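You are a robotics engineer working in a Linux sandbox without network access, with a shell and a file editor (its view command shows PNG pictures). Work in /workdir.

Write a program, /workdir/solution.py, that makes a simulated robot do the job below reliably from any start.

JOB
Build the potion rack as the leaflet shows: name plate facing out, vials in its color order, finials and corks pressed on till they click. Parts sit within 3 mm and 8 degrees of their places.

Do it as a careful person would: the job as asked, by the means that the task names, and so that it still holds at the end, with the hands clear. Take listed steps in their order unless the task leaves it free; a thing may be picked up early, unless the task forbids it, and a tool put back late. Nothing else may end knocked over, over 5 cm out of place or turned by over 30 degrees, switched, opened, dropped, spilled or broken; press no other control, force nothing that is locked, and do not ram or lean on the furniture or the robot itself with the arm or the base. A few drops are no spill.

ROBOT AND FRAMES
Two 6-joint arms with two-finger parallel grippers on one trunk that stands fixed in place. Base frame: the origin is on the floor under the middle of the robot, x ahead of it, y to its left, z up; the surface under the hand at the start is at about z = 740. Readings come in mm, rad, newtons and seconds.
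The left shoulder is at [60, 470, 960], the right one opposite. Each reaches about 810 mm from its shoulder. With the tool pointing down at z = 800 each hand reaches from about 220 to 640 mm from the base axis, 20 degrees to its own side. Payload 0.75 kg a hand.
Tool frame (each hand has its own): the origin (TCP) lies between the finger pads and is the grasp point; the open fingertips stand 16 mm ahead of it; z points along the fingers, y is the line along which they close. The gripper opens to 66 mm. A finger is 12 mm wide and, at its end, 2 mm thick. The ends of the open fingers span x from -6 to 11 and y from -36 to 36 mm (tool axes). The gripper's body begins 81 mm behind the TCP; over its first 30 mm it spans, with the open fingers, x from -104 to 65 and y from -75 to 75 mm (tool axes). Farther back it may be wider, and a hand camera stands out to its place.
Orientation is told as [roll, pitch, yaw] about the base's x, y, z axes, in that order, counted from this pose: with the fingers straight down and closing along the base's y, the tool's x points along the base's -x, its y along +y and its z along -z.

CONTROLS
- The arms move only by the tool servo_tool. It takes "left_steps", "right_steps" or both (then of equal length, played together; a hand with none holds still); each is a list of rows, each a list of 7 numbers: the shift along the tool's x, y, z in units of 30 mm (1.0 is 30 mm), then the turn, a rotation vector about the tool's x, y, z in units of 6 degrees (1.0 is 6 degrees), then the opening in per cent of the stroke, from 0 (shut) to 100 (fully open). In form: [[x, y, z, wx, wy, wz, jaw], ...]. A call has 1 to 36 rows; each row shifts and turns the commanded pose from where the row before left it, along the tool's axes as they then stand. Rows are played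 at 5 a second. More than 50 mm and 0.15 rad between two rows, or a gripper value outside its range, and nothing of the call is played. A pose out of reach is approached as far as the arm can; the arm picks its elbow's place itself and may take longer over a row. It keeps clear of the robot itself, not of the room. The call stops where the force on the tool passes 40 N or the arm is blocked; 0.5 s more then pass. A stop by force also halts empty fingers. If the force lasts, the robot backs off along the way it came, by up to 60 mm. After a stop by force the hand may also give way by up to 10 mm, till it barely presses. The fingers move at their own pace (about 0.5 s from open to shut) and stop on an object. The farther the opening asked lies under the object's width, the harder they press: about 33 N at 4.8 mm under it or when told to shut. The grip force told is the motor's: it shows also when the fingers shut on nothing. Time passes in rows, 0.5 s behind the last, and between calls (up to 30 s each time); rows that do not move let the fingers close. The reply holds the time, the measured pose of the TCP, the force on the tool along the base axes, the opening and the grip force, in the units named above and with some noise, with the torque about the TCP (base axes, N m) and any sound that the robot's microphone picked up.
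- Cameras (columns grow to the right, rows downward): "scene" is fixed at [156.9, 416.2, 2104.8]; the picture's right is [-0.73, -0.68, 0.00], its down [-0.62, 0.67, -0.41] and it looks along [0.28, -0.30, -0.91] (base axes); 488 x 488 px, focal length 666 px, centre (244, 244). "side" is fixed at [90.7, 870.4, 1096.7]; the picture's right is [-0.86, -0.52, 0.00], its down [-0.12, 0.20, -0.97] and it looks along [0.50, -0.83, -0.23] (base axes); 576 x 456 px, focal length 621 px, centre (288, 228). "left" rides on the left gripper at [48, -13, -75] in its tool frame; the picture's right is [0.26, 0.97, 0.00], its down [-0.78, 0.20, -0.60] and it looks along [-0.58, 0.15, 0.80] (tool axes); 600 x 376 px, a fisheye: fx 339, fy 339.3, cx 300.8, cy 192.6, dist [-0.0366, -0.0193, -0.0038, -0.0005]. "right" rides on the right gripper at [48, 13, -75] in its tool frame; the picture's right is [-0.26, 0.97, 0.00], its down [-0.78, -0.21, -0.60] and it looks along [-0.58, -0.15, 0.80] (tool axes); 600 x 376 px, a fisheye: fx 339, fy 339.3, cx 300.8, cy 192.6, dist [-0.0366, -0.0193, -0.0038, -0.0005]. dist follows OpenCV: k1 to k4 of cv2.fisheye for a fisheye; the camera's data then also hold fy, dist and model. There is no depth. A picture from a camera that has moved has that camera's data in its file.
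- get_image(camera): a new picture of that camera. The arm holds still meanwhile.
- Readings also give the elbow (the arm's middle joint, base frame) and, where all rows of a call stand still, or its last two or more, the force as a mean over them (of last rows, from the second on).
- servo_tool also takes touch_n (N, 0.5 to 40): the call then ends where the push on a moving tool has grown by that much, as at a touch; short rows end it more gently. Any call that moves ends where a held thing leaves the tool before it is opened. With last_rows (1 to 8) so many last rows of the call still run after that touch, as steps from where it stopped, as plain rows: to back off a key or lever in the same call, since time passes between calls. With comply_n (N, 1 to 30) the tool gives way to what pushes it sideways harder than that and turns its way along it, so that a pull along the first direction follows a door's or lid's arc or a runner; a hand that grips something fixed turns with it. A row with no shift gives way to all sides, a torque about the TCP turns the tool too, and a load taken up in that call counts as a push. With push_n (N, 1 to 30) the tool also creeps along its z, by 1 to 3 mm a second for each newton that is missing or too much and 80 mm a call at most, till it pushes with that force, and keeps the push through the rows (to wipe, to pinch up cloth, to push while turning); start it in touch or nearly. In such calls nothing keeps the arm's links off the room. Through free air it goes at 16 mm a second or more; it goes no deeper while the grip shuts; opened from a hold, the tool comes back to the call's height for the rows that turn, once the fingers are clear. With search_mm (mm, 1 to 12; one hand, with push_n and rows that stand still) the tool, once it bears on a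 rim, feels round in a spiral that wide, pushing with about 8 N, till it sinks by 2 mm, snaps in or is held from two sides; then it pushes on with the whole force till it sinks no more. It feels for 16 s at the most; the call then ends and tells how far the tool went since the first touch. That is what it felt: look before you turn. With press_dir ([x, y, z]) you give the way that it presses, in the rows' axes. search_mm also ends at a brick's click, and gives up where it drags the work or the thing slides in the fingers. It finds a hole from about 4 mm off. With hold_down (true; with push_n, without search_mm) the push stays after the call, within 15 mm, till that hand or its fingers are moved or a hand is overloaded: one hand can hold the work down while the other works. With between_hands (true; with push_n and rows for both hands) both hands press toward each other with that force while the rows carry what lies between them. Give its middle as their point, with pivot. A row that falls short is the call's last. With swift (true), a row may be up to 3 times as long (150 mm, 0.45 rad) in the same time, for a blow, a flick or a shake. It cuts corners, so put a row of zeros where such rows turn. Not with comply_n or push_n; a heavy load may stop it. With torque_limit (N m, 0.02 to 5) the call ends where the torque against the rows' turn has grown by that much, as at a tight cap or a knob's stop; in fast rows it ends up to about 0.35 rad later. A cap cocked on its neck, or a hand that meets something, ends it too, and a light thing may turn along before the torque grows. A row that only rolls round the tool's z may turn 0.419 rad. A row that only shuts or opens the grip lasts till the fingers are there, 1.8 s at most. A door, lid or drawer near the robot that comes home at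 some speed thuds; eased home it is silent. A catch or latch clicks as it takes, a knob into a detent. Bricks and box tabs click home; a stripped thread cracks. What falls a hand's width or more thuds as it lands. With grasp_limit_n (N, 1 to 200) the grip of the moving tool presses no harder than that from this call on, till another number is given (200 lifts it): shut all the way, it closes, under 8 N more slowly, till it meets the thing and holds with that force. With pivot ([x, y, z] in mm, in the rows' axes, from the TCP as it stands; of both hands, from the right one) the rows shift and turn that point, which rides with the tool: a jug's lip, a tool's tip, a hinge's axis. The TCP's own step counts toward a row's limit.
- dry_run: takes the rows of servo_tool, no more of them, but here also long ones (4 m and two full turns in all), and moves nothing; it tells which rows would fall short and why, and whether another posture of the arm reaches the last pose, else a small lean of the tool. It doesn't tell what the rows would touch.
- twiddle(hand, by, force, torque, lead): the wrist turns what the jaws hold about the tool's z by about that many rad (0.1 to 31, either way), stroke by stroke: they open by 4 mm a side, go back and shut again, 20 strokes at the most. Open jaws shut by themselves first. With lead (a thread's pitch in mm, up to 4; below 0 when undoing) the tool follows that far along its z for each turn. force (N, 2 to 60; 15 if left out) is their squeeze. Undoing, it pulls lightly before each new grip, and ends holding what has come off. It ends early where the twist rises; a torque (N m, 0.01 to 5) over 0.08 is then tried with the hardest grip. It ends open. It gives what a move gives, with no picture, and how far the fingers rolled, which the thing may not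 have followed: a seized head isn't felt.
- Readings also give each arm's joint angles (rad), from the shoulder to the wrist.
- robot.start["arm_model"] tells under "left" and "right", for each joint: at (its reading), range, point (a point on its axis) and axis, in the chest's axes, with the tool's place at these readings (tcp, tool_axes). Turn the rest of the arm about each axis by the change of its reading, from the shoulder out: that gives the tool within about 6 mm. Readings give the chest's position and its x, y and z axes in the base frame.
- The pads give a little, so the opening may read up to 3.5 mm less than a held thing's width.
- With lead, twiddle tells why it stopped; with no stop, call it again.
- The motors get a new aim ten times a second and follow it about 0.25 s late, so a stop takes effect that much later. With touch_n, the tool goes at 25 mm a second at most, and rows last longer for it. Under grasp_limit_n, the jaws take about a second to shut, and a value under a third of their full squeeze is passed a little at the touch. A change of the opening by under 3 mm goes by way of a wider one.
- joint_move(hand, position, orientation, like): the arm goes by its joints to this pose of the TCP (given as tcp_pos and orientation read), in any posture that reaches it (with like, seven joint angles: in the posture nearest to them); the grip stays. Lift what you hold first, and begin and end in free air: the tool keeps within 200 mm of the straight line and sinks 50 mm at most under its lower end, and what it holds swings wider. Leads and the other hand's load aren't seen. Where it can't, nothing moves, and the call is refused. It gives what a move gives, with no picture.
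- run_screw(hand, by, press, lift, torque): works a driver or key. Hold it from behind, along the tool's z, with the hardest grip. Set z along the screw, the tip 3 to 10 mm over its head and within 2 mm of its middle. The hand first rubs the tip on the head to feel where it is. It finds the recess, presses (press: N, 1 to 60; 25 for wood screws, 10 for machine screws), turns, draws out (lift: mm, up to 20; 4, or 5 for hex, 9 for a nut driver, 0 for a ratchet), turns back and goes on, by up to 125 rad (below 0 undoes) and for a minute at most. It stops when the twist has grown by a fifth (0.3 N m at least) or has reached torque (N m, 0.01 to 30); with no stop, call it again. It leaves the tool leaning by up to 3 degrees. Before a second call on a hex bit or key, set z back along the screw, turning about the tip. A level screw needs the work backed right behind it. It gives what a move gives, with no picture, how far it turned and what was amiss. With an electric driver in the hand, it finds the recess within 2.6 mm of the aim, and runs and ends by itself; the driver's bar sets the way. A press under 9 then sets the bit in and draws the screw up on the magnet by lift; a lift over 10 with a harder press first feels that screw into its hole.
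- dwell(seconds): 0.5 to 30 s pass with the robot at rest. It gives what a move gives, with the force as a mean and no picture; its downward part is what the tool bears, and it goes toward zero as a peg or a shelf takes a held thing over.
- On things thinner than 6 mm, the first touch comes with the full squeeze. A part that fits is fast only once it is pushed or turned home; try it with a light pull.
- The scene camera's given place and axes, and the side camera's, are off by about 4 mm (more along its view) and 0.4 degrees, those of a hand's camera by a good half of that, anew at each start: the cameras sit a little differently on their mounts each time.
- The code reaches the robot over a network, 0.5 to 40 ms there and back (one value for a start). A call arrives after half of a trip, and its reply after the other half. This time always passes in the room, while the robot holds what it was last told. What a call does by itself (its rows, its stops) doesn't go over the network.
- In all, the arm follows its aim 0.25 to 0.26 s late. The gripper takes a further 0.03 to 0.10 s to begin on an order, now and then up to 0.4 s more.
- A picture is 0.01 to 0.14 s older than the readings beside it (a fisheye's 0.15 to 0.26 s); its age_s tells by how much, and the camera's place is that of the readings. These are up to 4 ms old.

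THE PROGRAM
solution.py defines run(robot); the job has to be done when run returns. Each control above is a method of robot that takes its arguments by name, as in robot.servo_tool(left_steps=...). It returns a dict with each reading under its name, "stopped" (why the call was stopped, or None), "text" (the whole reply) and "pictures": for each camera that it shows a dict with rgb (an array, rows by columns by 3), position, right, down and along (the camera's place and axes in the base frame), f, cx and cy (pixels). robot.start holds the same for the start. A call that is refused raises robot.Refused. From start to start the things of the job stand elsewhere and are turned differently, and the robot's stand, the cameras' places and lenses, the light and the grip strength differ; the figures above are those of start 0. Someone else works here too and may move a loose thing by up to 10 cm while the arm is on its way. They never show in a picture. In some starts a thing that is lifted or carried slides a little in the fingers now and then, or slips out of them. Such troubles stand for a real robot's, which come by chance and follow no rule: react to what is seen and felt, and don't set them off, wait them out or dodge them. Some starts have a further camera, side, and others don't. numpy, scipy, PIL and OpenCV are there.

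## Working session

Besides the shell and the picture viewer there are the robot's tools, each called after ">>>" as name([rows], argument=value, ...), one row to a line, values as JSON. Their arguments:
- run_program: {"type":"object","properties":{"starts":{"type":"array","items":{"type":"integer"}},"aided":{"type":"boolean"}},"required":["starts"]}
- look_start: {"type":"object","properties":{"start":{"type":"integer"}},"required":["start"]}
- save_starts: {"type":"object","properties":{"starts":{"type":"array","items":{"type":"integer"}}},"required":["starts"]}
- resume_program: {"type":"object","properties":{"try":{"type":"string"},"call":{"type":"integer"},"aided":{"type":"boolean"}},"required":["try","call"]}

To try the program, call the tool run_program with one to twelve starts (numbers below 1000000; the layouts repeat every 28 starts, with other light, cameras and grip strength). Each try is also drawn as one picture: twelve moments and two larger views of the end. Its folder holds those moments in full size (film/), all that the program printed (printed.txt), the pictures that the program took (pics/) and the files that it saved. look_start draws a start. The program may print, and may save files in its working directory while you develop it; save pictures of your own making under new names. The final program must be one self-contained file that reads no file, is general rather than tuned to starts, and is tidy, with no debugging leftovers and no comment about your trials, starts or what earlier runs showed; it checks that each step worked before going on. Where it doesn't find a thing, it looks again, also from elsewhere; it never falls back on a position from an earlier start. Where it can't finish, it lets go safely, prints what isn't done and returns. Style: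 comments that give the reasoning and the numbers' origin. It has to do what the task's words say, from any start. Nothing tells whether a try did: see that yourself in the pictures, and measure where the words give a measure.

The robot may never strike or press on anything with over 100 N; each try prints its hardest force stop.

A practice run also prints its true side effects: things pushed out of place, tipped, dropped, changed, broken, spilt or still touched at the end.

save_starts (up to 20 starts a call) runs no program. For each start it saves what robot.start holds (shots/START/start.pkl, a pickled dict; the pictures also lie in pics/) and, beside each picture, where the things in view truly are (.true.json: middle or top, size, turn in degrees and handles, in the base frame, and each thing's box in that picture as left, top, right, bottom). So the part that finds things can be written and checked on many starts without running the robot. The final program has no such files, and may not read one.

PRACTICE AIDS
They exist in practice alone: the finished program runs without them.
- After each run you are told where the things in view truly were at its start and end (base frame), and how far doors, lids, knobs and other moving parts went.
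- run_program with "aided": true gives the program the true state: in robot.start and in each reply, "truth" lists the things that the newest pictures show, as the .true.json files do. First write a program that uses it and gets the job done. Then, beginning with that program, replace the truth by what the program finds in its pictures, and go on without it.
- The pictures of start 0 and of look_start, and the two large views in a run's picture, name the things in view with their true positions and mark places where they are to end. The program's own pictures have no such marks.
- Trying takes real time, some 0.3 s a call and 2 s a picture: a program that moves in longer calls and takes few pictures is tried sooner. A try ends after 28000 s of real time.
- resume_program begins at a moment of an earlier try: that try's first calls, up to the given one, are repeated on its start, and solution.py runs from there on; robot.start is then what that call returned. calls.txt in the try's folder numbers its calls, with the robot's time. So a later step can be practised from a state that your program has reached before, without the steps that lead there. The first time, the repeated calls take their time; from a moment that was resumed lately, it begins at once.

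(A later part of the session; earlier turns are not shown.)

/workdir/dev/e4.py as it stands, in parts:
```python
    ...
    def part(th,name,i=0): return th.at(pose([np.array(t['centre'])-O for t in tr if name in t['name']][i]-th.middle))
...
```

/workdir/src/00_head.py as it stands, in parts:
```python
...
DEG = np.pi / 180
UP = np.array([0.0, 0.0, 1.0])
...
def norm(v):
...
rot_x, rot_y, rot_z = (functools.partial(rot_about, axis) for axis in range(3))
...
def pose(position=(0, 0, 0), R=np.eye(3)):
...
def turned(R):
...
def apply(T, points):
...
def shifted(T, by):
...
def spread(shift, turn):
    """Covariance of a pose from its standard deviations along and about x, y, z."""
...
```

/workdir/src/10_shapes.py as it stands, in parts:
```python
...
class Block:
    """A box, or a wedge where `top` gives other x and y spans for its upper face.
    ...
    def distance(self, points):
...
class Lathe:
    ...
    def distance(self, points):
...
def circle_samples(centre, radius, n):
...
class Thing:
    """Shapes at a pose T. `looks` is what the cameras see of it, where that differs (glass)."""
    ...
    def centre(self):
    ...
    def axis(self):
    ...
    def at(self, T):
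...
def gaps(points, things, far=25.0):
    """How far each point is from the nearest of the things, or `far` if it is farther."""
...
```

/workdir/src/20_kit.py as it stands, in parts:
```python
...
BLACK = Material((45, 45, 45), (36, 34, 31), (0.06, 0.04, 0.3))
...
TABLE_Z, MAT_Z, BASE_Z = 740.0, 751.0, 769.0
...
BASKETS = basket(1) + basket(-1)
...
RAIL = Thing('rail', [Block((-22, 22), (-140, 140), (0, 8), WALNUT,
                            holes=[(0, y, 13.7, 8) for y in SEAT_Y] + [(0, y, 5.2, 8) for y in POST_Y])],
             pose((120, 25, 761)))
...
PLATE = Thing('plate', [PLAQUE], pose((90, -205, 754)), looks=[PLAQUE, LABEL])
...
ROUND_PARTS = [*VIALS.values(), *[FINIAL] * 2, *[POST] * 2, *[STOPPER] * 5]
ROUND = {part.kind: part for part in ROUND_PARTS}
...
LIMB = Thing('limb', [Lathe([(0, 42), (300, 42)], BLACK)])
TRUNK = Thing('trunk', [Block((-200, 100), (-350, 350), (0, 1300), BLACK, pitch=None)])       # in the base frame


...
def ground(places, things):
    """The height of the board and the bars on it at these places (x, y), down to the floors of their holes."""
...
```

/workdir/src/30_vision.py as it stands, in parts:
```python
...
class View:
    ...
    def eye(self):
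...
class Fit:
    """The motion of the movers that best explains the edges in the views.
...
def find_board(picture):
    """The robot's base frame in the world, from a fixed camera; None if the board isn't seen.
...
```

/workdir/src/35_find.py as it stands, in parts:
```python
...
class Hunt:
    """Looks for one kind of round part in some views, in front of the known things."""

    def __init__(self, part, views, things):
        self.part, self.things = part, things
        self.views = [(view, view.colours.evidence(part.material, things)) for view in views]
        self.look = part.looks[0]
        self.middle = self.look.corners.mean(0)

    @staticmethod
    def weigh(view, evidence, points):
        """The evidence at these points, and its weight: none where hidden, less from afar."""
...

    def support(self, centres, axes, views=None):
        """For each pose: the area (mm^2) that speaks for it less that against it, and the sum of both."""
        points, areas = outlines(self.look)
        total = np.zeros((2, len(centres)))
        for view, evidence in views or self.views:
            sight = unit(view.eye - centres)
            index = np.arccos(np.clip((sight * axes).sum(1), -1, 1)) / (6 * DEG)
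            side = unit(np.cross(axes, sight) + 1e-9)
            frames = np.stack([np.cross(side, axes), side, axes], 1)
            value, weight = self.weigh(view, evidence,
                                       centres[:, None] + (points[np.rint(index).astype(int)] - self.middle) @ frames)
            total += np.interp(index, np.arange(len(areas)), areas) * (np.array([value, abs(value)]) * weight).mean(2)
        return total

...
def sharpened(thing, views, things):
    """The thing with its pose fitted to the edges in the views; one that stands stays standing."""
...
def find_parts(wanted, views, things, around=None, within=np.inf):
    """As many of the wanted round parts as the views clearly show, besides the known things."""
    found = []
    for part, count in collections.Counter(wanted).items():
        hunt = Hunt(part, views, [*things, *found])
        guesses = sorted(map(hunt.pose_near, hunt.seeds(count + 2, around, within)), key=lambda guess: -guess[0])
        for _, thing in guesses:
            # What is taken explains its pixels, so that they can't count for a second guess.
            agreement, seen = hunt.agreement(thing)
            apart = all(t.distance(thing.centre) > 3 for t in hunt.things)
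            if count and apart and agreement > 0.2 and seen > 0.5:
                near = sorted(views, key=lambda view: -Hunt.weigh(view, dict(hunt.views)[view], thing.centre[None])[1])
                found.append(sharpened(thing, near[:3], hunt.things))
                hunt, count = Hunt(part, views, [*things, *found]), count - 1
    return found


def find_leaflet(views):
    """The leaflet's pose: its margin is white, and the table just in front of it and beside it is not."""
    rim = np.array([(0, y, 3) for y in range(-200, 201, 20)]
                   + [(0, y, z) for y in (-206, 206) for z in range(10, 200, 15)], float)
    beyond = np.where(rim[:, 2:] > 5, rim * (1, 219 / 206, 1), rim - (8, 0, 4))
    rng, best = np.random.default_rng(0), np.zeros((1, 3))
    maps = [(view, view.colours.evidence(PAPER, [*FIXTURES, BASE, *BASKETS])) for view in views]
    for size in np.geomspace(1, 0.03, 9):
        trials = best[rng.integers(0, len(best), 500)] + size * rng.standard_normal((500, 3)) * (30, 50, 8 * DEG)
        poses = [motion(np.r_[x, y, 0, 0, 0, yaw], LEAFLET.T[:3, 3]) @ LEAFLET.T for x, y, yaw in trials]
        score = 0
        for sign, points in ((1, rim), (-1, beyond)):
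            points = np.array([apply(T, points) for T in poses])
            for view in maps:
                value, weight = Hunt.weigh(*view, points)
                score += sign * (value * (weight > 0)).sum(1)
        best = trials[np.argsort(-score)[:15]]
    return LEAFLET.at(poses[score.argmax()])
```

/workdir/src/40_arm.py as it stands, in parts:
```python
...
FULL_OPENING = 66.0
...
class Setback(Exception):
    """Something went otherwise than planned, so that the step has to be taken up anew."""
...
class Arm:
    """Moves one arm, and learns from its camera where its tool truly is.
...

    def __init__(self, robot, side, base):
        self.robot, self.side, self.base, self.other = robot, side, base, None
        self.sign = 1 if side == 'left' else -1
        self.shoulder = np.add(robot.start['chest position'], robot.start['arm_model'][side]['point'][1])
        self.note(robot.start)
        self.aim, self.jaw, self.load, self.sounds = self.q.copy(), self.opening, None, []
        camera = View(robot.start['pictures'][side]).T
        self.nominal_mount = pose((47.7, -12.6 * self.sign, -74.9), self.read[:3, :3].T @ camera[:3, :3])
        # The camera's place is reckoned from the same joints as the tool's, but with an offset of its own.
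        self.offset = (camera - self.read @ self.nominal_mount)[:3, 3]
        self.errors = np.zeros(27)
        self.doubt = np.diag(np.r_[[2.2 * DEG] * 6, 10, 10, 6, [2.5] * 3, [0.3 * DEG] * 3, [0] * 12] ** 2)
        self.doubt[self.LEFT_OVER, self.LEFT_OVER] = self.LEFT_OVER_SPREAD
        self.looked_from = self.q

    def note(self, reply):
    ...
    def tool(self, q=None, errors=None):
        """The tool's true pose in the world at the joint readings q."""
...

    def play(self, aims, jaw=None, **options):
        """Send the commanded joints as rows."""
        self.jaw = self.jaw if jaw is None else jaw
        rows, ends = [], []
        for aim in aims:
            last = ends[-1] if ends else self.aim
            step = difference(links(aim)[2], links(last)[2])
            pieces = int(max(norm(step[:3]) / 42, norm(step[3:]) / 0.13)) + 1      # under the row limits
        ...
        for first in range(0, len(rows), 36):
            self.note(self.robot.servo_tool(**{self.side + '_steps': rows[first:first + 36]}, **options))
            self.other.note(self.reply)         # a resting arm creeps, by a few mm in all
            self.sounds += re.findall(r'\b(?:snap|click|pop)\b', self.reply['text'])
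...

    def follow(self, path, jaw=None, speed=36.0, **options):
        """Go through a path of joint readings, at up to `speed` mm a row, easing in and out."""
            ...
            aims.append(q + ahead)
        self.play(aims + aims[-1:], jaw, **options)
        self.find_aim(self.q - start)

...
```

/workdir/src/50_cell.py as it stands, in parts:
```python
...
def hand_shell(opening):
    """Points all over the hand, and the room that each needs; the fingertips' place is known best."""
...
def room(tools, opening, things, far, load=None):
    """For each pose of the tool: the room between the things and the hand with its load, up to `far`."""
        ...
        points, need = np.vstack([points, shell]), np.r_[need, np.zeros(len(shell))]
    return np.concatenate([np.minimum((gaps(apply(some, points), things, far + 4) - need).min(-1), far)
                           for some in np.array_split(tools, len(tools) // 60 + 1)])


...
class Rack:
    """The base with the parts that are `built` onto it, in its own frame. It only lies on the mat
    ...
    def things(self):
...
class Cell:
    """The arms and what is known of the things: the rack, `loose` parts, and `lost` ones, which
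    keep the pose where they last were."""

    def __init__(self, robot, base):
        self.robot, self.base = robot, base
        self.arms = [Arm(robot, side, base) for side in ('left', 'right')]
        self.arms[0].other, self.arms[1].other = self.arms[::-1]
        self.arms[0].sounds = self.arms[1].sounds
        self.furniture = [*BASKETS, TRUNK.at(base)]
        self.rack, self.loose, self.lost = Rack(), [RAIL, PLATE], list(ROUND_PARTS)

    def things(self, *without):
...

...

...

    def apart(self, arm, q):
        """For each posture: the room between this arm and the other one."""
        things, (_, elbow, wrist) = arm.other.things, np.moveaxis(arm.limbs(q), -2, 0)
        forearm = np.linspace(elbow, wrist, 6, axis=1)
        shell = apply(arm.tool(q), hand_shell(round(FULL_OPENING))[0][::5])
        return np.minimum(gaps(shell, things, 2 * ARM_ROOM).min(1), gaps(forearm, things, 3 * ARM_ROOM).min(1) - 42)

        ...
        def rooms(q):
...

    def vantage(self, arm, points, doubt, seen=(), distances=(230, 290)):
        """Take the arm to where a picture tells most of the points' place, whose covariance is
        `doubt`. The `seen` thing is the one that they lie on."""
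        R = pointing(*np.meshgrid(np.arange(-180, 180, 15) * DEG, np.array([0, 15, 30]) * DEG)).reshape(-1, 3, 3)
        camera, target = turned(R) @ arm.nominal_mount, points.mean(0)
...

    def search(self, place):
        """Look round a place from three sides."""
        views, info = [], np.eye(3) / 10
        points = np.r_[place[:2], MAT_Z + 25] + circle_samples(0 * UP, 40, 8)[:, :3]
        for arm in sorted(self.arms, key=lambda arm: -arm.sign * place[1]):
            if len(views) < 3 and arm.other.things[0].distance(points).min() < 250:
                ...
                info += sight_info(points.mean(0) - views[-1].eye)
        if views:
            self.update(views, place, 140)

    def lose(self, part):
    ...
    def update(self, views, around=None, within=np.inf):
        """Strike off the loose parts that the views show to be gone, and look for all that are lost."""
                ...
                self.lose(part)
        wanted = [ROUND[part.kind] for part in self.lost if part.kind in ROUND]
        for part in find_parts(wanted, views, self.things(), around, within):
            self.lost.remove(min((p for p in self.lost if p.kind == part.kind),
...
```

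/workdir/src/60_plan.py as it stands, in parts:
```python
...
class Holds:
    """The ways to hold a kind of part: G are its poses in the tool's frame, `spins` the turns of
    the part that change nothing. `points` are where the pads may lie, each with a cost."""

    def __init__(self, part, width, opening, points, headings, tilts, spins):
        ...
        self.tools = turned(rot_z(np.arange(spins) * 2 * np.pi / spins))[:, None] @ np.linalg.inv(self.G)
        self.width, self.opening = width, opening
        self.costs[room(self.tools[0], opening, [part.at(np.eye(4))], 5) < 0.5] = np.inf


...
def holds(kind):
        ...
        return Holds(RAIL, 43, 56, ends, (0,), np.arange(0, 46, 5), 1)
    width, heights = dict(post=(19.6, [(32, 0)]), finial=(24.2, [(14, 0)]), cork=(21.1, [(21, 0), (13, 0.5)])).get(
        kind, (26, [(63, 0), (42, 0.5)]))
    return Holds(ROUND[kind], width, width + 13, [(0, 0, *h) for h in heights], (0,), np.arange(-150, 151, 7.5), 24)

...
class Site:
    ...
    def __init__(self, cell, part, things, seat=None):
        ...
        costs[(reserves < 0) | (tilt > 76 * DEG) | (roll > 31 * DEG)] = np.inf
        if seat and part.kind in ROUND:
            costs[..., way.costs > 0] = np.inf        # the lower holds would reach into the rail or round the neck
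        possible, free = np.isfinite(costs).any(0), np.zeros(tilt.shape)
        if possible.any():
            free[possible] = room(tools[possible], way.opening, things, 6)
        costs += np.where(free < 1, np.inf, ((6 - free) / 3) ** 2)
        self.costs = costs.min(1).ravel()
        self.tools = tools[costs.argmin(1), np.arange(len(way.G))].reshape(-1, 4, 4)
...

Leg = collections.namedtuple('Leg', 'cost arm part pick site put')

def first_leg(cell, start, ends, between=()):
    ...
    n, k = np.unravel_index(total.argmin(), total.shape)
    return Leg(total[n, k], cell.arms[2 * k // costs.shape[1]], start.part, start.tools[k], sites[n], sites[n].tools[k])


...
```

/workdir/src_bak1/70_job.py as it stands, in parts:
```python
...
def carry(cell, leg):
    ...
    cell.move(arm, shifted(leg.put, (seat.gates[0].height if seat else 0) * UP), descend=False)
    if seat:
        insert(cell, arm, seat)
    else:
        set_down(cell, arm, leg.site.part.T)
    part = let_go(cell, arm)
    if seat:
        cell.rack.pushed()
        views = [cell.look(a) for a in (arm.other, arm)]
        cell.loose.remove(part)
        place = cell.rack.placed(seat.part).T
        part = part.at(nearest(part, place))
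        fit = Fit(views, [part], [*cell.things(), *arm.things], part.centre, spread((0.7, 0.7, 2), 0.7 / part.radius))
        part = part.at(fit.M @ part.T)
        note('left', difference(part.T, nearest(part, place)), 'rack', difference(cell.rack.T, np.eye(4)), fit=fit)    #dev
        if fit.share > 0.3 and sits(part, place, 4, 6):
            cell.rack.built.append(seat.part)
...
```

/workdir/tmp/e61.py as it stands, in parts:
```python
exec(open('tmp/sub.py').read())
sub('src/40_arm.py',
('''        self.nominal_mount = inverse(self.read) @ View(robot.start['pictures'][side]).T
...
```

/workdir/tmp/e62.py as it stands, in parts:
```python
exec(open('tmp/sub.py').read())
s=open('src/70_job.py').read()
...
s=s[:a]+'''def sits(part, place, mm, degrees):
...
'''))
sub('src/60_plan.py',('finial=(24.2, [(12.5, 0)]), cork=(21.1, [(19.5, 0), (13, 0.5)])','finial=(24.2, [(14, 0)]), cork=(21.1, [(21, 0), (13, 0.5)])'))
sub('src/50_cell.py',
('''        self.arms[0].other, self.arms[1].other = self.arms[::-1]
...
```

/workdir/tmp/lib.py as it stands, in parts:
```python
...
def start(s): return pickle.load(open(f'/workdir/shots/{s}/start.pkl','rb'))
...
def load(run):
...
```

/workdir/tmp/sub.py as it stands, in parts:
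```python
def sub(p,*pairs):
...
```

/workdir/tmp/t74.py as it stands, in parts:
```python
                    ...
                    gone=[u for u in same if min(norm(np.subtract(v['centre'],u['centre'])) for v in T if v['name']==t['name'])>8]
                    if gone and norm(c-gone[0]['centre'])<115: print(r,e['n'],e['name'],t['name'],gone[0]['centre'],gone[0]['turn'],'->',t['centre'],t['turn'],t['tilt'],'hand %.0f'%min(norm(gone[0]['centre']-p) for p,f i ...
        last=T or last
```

```bash
cd /workdir && for s in 5 12 13 14 21 22; do echo start $s; grep -v "  look" runs/017_start$s/log.txt | awk '/PLAN/{if(l)print l; l=""; k=$5; if(k=="cork"||k=="finial"){l=$1" "k" "$(NF-2)}} /measure/&&l&&!m[l]++{l=l" z="$NF} /press/&&l{f=$4} /heard/&&l{l=l" "$5"@"f} /SETB/&&l{l=l" SETBACK"} END{print l}' | cut -c1-150; done; sed -i "s/\['turn'\]/['yaw']/g" tmp/t74.py tmp/t75.py;  OMP_NUM_THREADS=1 timeout 500 python3 tmp/t75.py; OMP_NUM_THREADS=1 timeout 500 python3 tmp/t74.py 017_start0 017_start5 017_start12 017_start13 017_start14 017_start17 017_start21 017_start22 2>&1 | head -30
```

```text
start 5
143 finial t0 SETBACK
160 finial t0 z=19.4] snap@
178 finial t30 z=19.5] snap@
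449 cork t7 z=28.2] snap@
470 cork t7 z=26.5] snap@
492 cork t15 z=26.9] snap@
521 cork t22 z=26.0] snap@3
543 cork t37 z=23.9] snap@3
start 12
150 finial t0 z=20.0] snap@
174 finial t52 z=17.2] snap@3
364 cork t0 z=28.8] snap@3
385 cork t0 z=29.6] snap@3
407 cork t15 z=26.8] snap@3
431 cork t22 SETBACK
451 cork t22 z=26.3] snap@3
476 cork t30 z=27.7] snap@3
start 13
162 finial t0 z=22.3] snap@
182 finial t29 z=21.7] snap@
447 cork t0 z=27.8] snap@3
467 cork t7 z=24.6] snap@3
485 cork t14 z=28.3] snap@3
505 cork t29 z=24.5] snap@7 pop@12 z=24.1] snap@12 pop@3 z=23.7] snap@18 pop@25 z=23.4] snap@25 pop@25
545 cork t15 z=29.6] snap@25
560 cork t37 z=21.8] z=22.5] z=22.5] z=22.5] z=22.7] snap@18 pop@25 z=23.5] snap@7 pop@12 z=22.9] snap@12 pop@18 z=23.4] snap@7 pop@12 SETBACK
659 cork t37 z=22.1] z=21.4] z=21.4] z=21.4] z=21.2] z=20.9] z=21.1] snap@18 pop@25 z=21.4] snap@12 pop@18 SETBACK
757 cork t37 z=23.6] z=23.5] z=23.4] z=23.6] z=23.7] z=23.3] z=23.7] z=24.2] SETBACK
843 cork t37 z=23.4] z=24.0] z=24.0] z=24.0] z=23.9] z=23.9] z=23.4] z=23.0] SETBACK
start 14
160 finial t0 z=21.4] snap@
177 finial t22 z=18.4]
191 finial t0 z=22.3] snap@
396 cork t0 SETBACK
408 cork t7 z=28.1] snap@
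430 cork t7 z=27.5] snap@3
451 cork t22 z=23.6] z=24.3] z=24.6] z=24.4] z=24.2] z=24.6] z=24.0] z=24.5] SETBACK pop,@25
549 cork t22 z=26.0] z=27.9] z=27.9] z=27.7] z=28.7] z=28.4] z=27.8] z=28.0] SETBACK
619 cork t22 z=27.6] z=27.5] z=27.7] z=27.4] z=27.4] z=27.6] z=27.7] z=28.1] SETBACK
698 cork t22 z=26.6] z=27.0] z=26.8] z=27.4] z=27.7] z=27.6] z=27.4] z=27.2] SETBACK
start 21
161 finial t0 z=21.7] snap@
183 finial t7 z=22.2] snap@
406 cork t0 z=31.4] z=27.7] snap@
432 cork t7 z=27.7] snap@
454 cork t15 z=28.9] snap@
479 cork t22 z=26.2] snap@3 SETBACK SETBACK SETBACK
start 22
163 finial t0 z=21.3] snap@
184 finial t7 z=20.7]
199 finial t0 z=23.0] snap@
421 cork t0 z=27.5] snap@3
446 cork t7 z=27.8] snap@7
473 cork t15 z=26.5] snap@3
499 cork t29 z=24.1] snap@7 pop@12 z=23.9] snap@7 pop@12 z=24.2] snap@7 pop@12 z=24.3] snap@12 pop@18 z=24.5] pop@25 snap@25 z=25.1] pop@25
558 cork t7 z=32.2] snap@7
582 cork t37 z=23.1] snap@12
[-489.17  -42.65    0.  ] [ 191.75 -149.4   749.69] [ 1.    0.05 -0.  ] [array([251.41, -73.48, 741.  ])] [([474.0, -137.0, 763.0], 0, -178.0), ([401.0, 53.0, 763.0], 0, 0.0), ([359.0, -54.0, 763.0], 0, 139.0), ([331.0, -240.0, 763.0], 0, -78.0), ([671.0, -114.0, 750.0], 90, -86.0)]
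left 0
right 29
[189.8 -151.8 758.4] h21 t39 roll 15 free -3.0 res 0.04 [('table', -3.0), ('bar', 3.4)]
[193.0 -150.7 754.8] h21 t39 roll 15 free -3.0 res 0.02 [('table', -3.0), ('board', 3.8), ('board', 3.5)]
[185.0 -151.2 754.8] h21 t39 roll 15 free -3.0 res 0.05 [('table', -3.0), ('board', 1.0), ('board', 1.0)]
[184.4 -150.9 753.8] h17 t46 roll 15 free -5.0 res 0.08 [('table', -3.0), ('board', -5.0), ('board', -4.0), ('bar', 3.0), ('bar', -4.0)]
[192.3 -150.5 753.8] h17 t46 roll 15 free -5.0 res 0.05 [('table', -3.0), ('board', -5.0), ('board', -4.0), ('bar', -3.0)]
[196.6 -151.3 757.9] h17 t46 roll 15 free -5.6 res 0.04 [('table', -3.0), ('board', 0.4), ('board', -0.6), ('bar', -5.6)]
017_start5 147 servo_tool acorn finial [433.0, -29.0, 766.0] 134.0 -> [440.0, -87.0, 766.0] 132.0 0 hand 10
017_start13 748 servo_tool red vial [474.0, 70.0, 810.0] -94.0 -> [483.0, 57.0, 846.0] -82.0 21 hand 158
```

```bash
cd /workdir && cp -r src src_bak2
cat > tmp/ed1.py <<'EOF'
exec(open('tmp/sub.py').read())
sub('src/20_kit.py',
("""TRUNK = Thing('trunk', [Block((-200, 100), (-350, 350), (0, 1300), BLACK, pitch=None)])       # in the base frame
""","""# The trunk and the stand that bears the shoulders, in the base frame: dry_run refuses a hand in there.
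TRUNK = Thing('trunk', [Block((-200, 100), (-350, 350), (0, 1300), BLACK, pitch=None),
                        Block((-200, 176), (-600, 600), (0, 826), BLACK, pitch=None)])
"""))
sub('src/40_arm.py',
("""    def __init__(self, robot, side, base):
        self.robot, self.side, self.base, self.other = robot, side, base, None
""","""    def __init__(self, robot, side):
        self.robot, self.side, self.base, self.other = robot, side, np.eye(4), None
"""),
("""            self.note(self.robot.servo_tool(**{self.side + '_steps': rows[first:first + 36]}, **options))
""","""            try:
                self.note(self.robot.servo_tool(**{self.side + '_steps': rows[first:first + 36]}))
            except self.robot.Refused as refusal:
                raise Setback(f'a move of the {self.side} arm was refused: {refusal}') from None
"""),
("def play(self, aims, jaw=None, **options):","def play(self, aims, jaw=None):"),
("def follow(self, path, jaw=None, speed=36.0, **options):","def follow(self, path, jaw=None, speed=36.0):"),
("self.play(aims + aims[-1:], jaw, **options)","self.play(aims + aims[-1:], jaw)"))
sub('src/50_cell.py',
('''    keep the pose where they last were."""

    def __init__(self, robot, base):
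        self.robot, self.base = robot, base
        self.arms = [Arm(robot, side, base) for side in ('left', 'right')]
        self.arms[0].other, self.arms[1].other = self.arms[::-1]
        self.arms[0].sounds = self.arms[1].sounds
        self.furniture = [*BASKETS, TRUNK.at(base)]
        self.rack, self.loose, self.lost = Rack(), [RAIL, PLATE], list(ROUND_PARTS)
''','''    keep the pose where they last were. `shunned` are poses of the tool at which a leg has failed."""

    def __init__(self, robot):
        self.robot, self.base = robot, None
        self.arms = [Arm(robot, side) for side in ('left', 'right')]
        self.arms[0].other, self.arms[1].other = self.arms[::-1]
        self.arms[0].sounds = self.arms[1].sounds
        self.furniture, self.shunned = list(BASKETS), []
        self.rack, self.loose, self.lost = Rack(), [RAIL, PLATE], list(ROUND_PARTS)

    def locate(self):
        """Find the board. Where the arms hide too much of it, they swing outwards at their height."""
        base = find_board(self.robot.start['pictures']['scene'])
        for arm in self.arms:
            if base is None:
                arm.follow([arm.q + 0.7 * arm.sign * np.eye(6)[0]])
                base = find_board(self.robot.get_image(camera='scene')['pictures']['scene'])
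        if base is None:
            raise Setback("the work board can't be found")
        self.base = self.arms[0].base = self.arms[1].base = base
        self.furniture.append(TRUNK.at(base))
'''),
('''        """For each posture: the room between this arm and the other one."""
''','''        """For each posture: the room between this arm, with its load, and the other one."""
'''),
('''        shell = apply(arm.tool(q), hand_shell(round(FULL_OPENING))[0][::5])
''','''        shell = hand_shell(round(FULL_OPENING))[0][::5]
        if arm.load:
            shell = np.vstack([shell, apply(arm.load.T, arm.load.shapes[0].shell(20))])
        shell = apply(arm.tool(q), shell)
'''),
('''    def search(self, place):
        """Look round a place from three sides."""
        views, info = [], np.eye(3) / 10
        points = np.r_[place[:2], MAT_Z + 25] + circle_samples(0 * UP, 40, 8)[:, :3]
''','''    def look_round(self, place):
        """Views of a place from three sides."""
        views, info = [], np.eye(3) / 10
        points = place + circle_samples(0 * UP, 40, 8)[:, :3]
'''),
('''        if views:
            self.update(views, place, 140)
''','''        return views

    def search(self, place):
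        """Look for the lost parts round a place, a little farther than anyone moves a thing (100 mm)."""
        views = self.look_round(np.r_[place[:2], MAT_Z + 25])
        if views:
            self.update(views, place, 140)
'''),
('''        wanted = [ROUND[part.kind] for part in self.lost if part.kind in ROUND]
''','''        for part in [p for p in self.lost if p.kind not in ROUND]:
            found = find_block(part, views, self.things(), around, within)
            if found:
                self.lost.remove(part)
                self.loose.append(found)
        wanted = [ROUND[part.kind] for part in self.lost if part.kind in ROUND]
'''),
("def vantage(self, arm, points, doubt, seen=(), distances=(230, 290)):","def vantage(self, arm, points, doubt, distances=(230, 290)):"),
('''        """Take the arm to where a picture tells most of the points' place, whose covariance is
        `doubt`. The `seen` thing is the one that they lie on."""
''','''        """Take the arm to where a picture tells most of the points' place, whose covariance is `doubt`."""
'''))
sub('src/35_find.py',
('''def find_leaflet(views):''','''def find_block(part, views, things, around=None, within=np.inf):
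    """The plate or the rail, where it rests the right way up or nearly so; None if it isn't seen."""
    hunt, rng, shell = Hunt(part, views, things), np.random.default_rng(0), part.shapes[0].shell(7)
    # Points a little inside it, off the holes and the label.
    points = part.middle + (shell - part.middle) * np.maximum(1 - 1.5 / (part.corners.max(0) - part.middle), 0)
    points = points[(part.shapes[0].distance(points) < 0) & np.all([s.distance(points) > 1 for s in part.looks[1:]], 0)]
    points, seeds = points[::len(points) // 150 + 1], hunt.seeds(4, around, within)
    if not len(seeds):
        return None
    best = np.c_[seeds[:, :2], np.zeros((len(seeds), 3))]
    for size in np.geomspace(1, 0.02, 14):
        steps = rng.standard_normal((600, 5)) * (part.radius / 2, part.radius / 2, 2, 0.3, 0.3)
        trials = np.vstack([best, best[rng.integers(0, len(best), 600)] + size * steps])
        trials[::2, 3:] = 0
        x, y, yaw, pitch, roll = trials.T
        poses = pose(np.c_[x, y, 0 * x], rot_z(yaw) @ rot_y(pitch) @ rot_x(roll))
        corners = apply(poses, shell[::3])
        poses[:, 2, 3] = (ground(corners, things) - corners[..., 2]).max(1)
        score = sum(np.prod(hunt.weigh(*view, apply(poses, points)), 0).mean(1) for view in hunt.views)
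        best = trials[np.argsort(-score)[:20]]
    # Only the edges tell the face with the label from the other one.
    things_at = [part.at(poses[score.argmax()] @ turned(rot_z(a))) for a in (0, np.pi)]
    near = hunt.nearest_views(things_at[0].centre)
    fits = [Fit(near, [thing], things, thing.centre, spread(3, 3 * DEG)) for thing in things_at]
    fit = max(fits, key=lambda fit: fit.count * fit.share)
    return part.at(fit.M @ fit.movers[0].T) if fit.share > 0.5 and fit.count > 30 else None


def find_leaflet(views):'''),
('''                near = sorted(views, key=lambda view: -Hunt.weigh(view, dict(hunt.views)[view], thing.centre[None])[1])
                found.append(sharpened(thing, near[:3], hunt.things))
''','''                found.append(sharpened(thing, hunt.nearest_views(thing.centre), hunt.things))
'''),
('''    def support(self, centres, axes, views=None):''','''    def nearest_views(self, point, count=3):
        return [view for view, _ in sorted(self.views, key=lambda view: -self.weigh(*view, point[None])[1])[:count]]

    def support(self, centres, axes, views=None):'''),
('"""Looks for one kind of round part in some views','"""Looks for one kind of part in some views'))
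sub('src/60_plan.py',
('''    the part that change nothing. `points` are where the pads may lie, each with a cost."""
''','''    the part that change nothing. `points` are where the pads may lie, each with a cost; of a round
    part only the first will do at its seat, as the others reach into the rail or onto the vial."""
'''),
('''        self.width, self.opening = width, opening
''','''        self.width, self.opening = width, opening
        self.seats = (np.arange(len(ways)) < len(ways) / len(points)) | (part.kind not in ROUND)
'''),
('''    width, heights = dict(post=(19.6, [(32, 0)]), finial=(24.2, [(14, 0)]), cork=(21.1, [(21, 0), (13, 0.5)])).get(
        kind, (26, [(63, 0), (42, 0.5)]))
''','''    # A part comes to sit about 2 mm deeper in the fingers than aimed at. So a cork is taken at its very top:
    # fingertips that reach below its head land on the vial's lip before it clicks.
    sizes = dict(post=(19.6, [(32, 0)]), finial=(24.2, [(14, 0)]), cork=(21.1, [(23.5, 0.6), (17, 0), (13, 0.3)]))
    width, heights = sizes.get(kind, (26, [(63, 0), (42, 0.5)]))
'''),
('''        if seat and part.kind in ROUND:
            costs[..., way.costs > 0] = np.inf        # the lower holds would reach into the rail or round the neck
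        possible, free = np.isfinite(costs).any(0), np.zeros(tilt.shape)
        if possible.any():
            free[possible] = room(tools[possible], way.opening, things, 6)
        costs += np.where(free < 1, np.inf, ((6 - free) / 3) ** 2)
''','''        if seat:
            costs[..., ~way.seats] = np.inf
        for T in cell.shunned:
            costs += 2 * np.exp(-(norm(tools[..., :3, 3] - T[:3, 3]) / 25) ** 2
                                - (norm(tools[..., :3, :3] - T[:3, :3]) ** 2).sum(-1) / 0.3)
        possible, free = np.isfinite(costs).any(0), np.zeros(tilt.shape)
        free[possible] = room(tools[possible], way.opening, things, 6)
        # What lies can be taken up to 5 mm higher, with the very tips, where a finger would meet the ground.
        low = possible & (free > -3.5) & (free < 1.5) & (abs(part.axis[2]) < 0.3)
        tools[low] = shifted(tools[low], (1.5 - free[low])[:, None] * UP)
        costs[:, low] += (1.5 - free[low]) / 2
        free[low] = room(tools[low], way.opening, things, 6)
        # At the seat there has to be room for a hold that turns out 2 to 3 mm off.
        costs += np.where(free < (3.5 if seat and part.kind in ROUND else 1), np.inf, ((6 - free) / 3) ** 2)
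'''),
("Leg = collections.namedtuple('Leg', 'cost arm part pick site put')","""# A part's way from the tool's pose `pick` to a site, with the tool's pose `put`. `hold` counts the sites' costs.
Leg = collections.namedtuple('Leg', 'cost arm hold part pick site put')"""),
("""    return Leg(total[n, k], cell.arms[2 * k // costs.shape[1]], start.part, start.tools[k], sites[n], sites[n].tools[k])
""","""    arm = cell.arms[2 * k // costs.shape[1]]
    return Leg(total[n, k], arm, k, start.part, start.tools[k], sites[n], sites[n].tools[k])
"""))
sub('src/50_cell.py',
('''    return np.concatenate([np.minimum((gaps(apply(some, points), things, far + 4) - need).min(-1), far)
                           for some in np.array_split(tools, len(tools) // 60 + 1)])
''','''    rooms = np.full(len(tools), float(far))
    for some in (slice(k, k + 60) for k in range(0, len(tools), 60)):
        rooms[some] = np.minimum((gaps(apply(tools[some], points), things, far + 4) - need).min(-1), far)
    return rooms
'''))
EOF
python3 tmp/ed1.py; cat tmp/sub.py; cat tmp/t41.py; cat tmp/truth.py
```

```text
def sub(p,*pairs):
    s=open('/workdir/'+p).read()
    for a,b in pairs:
        assert s.count(a)==1,(p,a,s.count(a)); s=s.replace(a,b)
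    open('/workdir/'+p,'w').write(s)
# plan whole jobs offline on surveyed layouts
exec(open('tmp/lib.py').read()); exec(open('dev/hooks.py').read())
class Fake:
    def __init__(s,st): s.start=st
def offline(s):
    st=start(s%28); cell=Cell(Fake(st),pose(-origin(s))); found=pickle.load(open(f'tmp/found{s}.pkl','rb'))
    cell.furniture.append(LEAFLET.at(found[0][1])); cell.loose+=[ROUND[k].at(T) for k,T in found[1:]]; cell.lost=[]
    return cell
for s in map(int,sys.argv[1:]):
    cell=offline(s); t00=time.time(); out=[]
    for name,seats in STEPS.items():
        free=list(seats); kind=seats[0].part.kind
        for _ in range(20):
            if not free: break
            t=time.time()
            try: leg=_plan(cell,[p for p in cell.loose if p.kind==kind],free)
            except Setback as e: out.append(f'   !! {e}'); break
            out.append(f'  {leg.part.kind:7s}{fmt(leg.part.centre):22s} T{angle_between(leg.part.axis,UP)/DEG:3.0f} {leg.arm.side[0]} c{leg.cost:4.1f} {tilt_of(leg.pick).split("] ")[1]:10s} -> {tilt_of(leg.put):32s} {"SEAT" if leg.site.seat else "T%d"%(angle_between(leg.site.part.axis,UP)/DEG)} {time.time()-t:.1f}s')
            cell.loose.remove(leg.part)
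            if leg.site.seat: cell.built.append(leg.site.part); free=[f for f in free if f is not leg.site.seat]
            else: cell.loose.append(leg.site.part)
    print(s,origin(s),len(out),'legs %.0fs'%(time.time()-t00)); print('\n'.join(out))
import json,glob,pickle,numpy as np
def truth(s):
    out=[]
    for f in sorted(glob.glob(f'/workdir/shots/{s}/pics/*.true.json')):
        for t in json.load(open(f))['things']:
            if not any(o['name']==t['name'] and o['centre']==t['centre'] for o in out): out.append(t)
    return sorted(out,key=lambda t:t['name'])
if __name__=='__main__':
    for s in range(28):
        T=truth(s)
        st=pickle.load(open(f'/workdir/shots/{s}/start.pkl','rb'))
        print(s,len(T),list(st['pictures']),'L',st['left_tcp_pos'],'R',st['right_tcp_pos'])
        print('   ','; '.join(f"{t['name'].split()[0 if 'vial' in t['name'] or 'cork' in t['name'] else 1]} {int(t['centre'][0])},{int(t['centre'][1])},{int(t['centre'][2])}"+(f" y{int(t['yaw'])}" if t['tilt'] not in (0,180) or t['name'] in('name plate','rack rail') else '')+(f" T{t['tilt']}" if t['tilt'] else '') for t in T))
```

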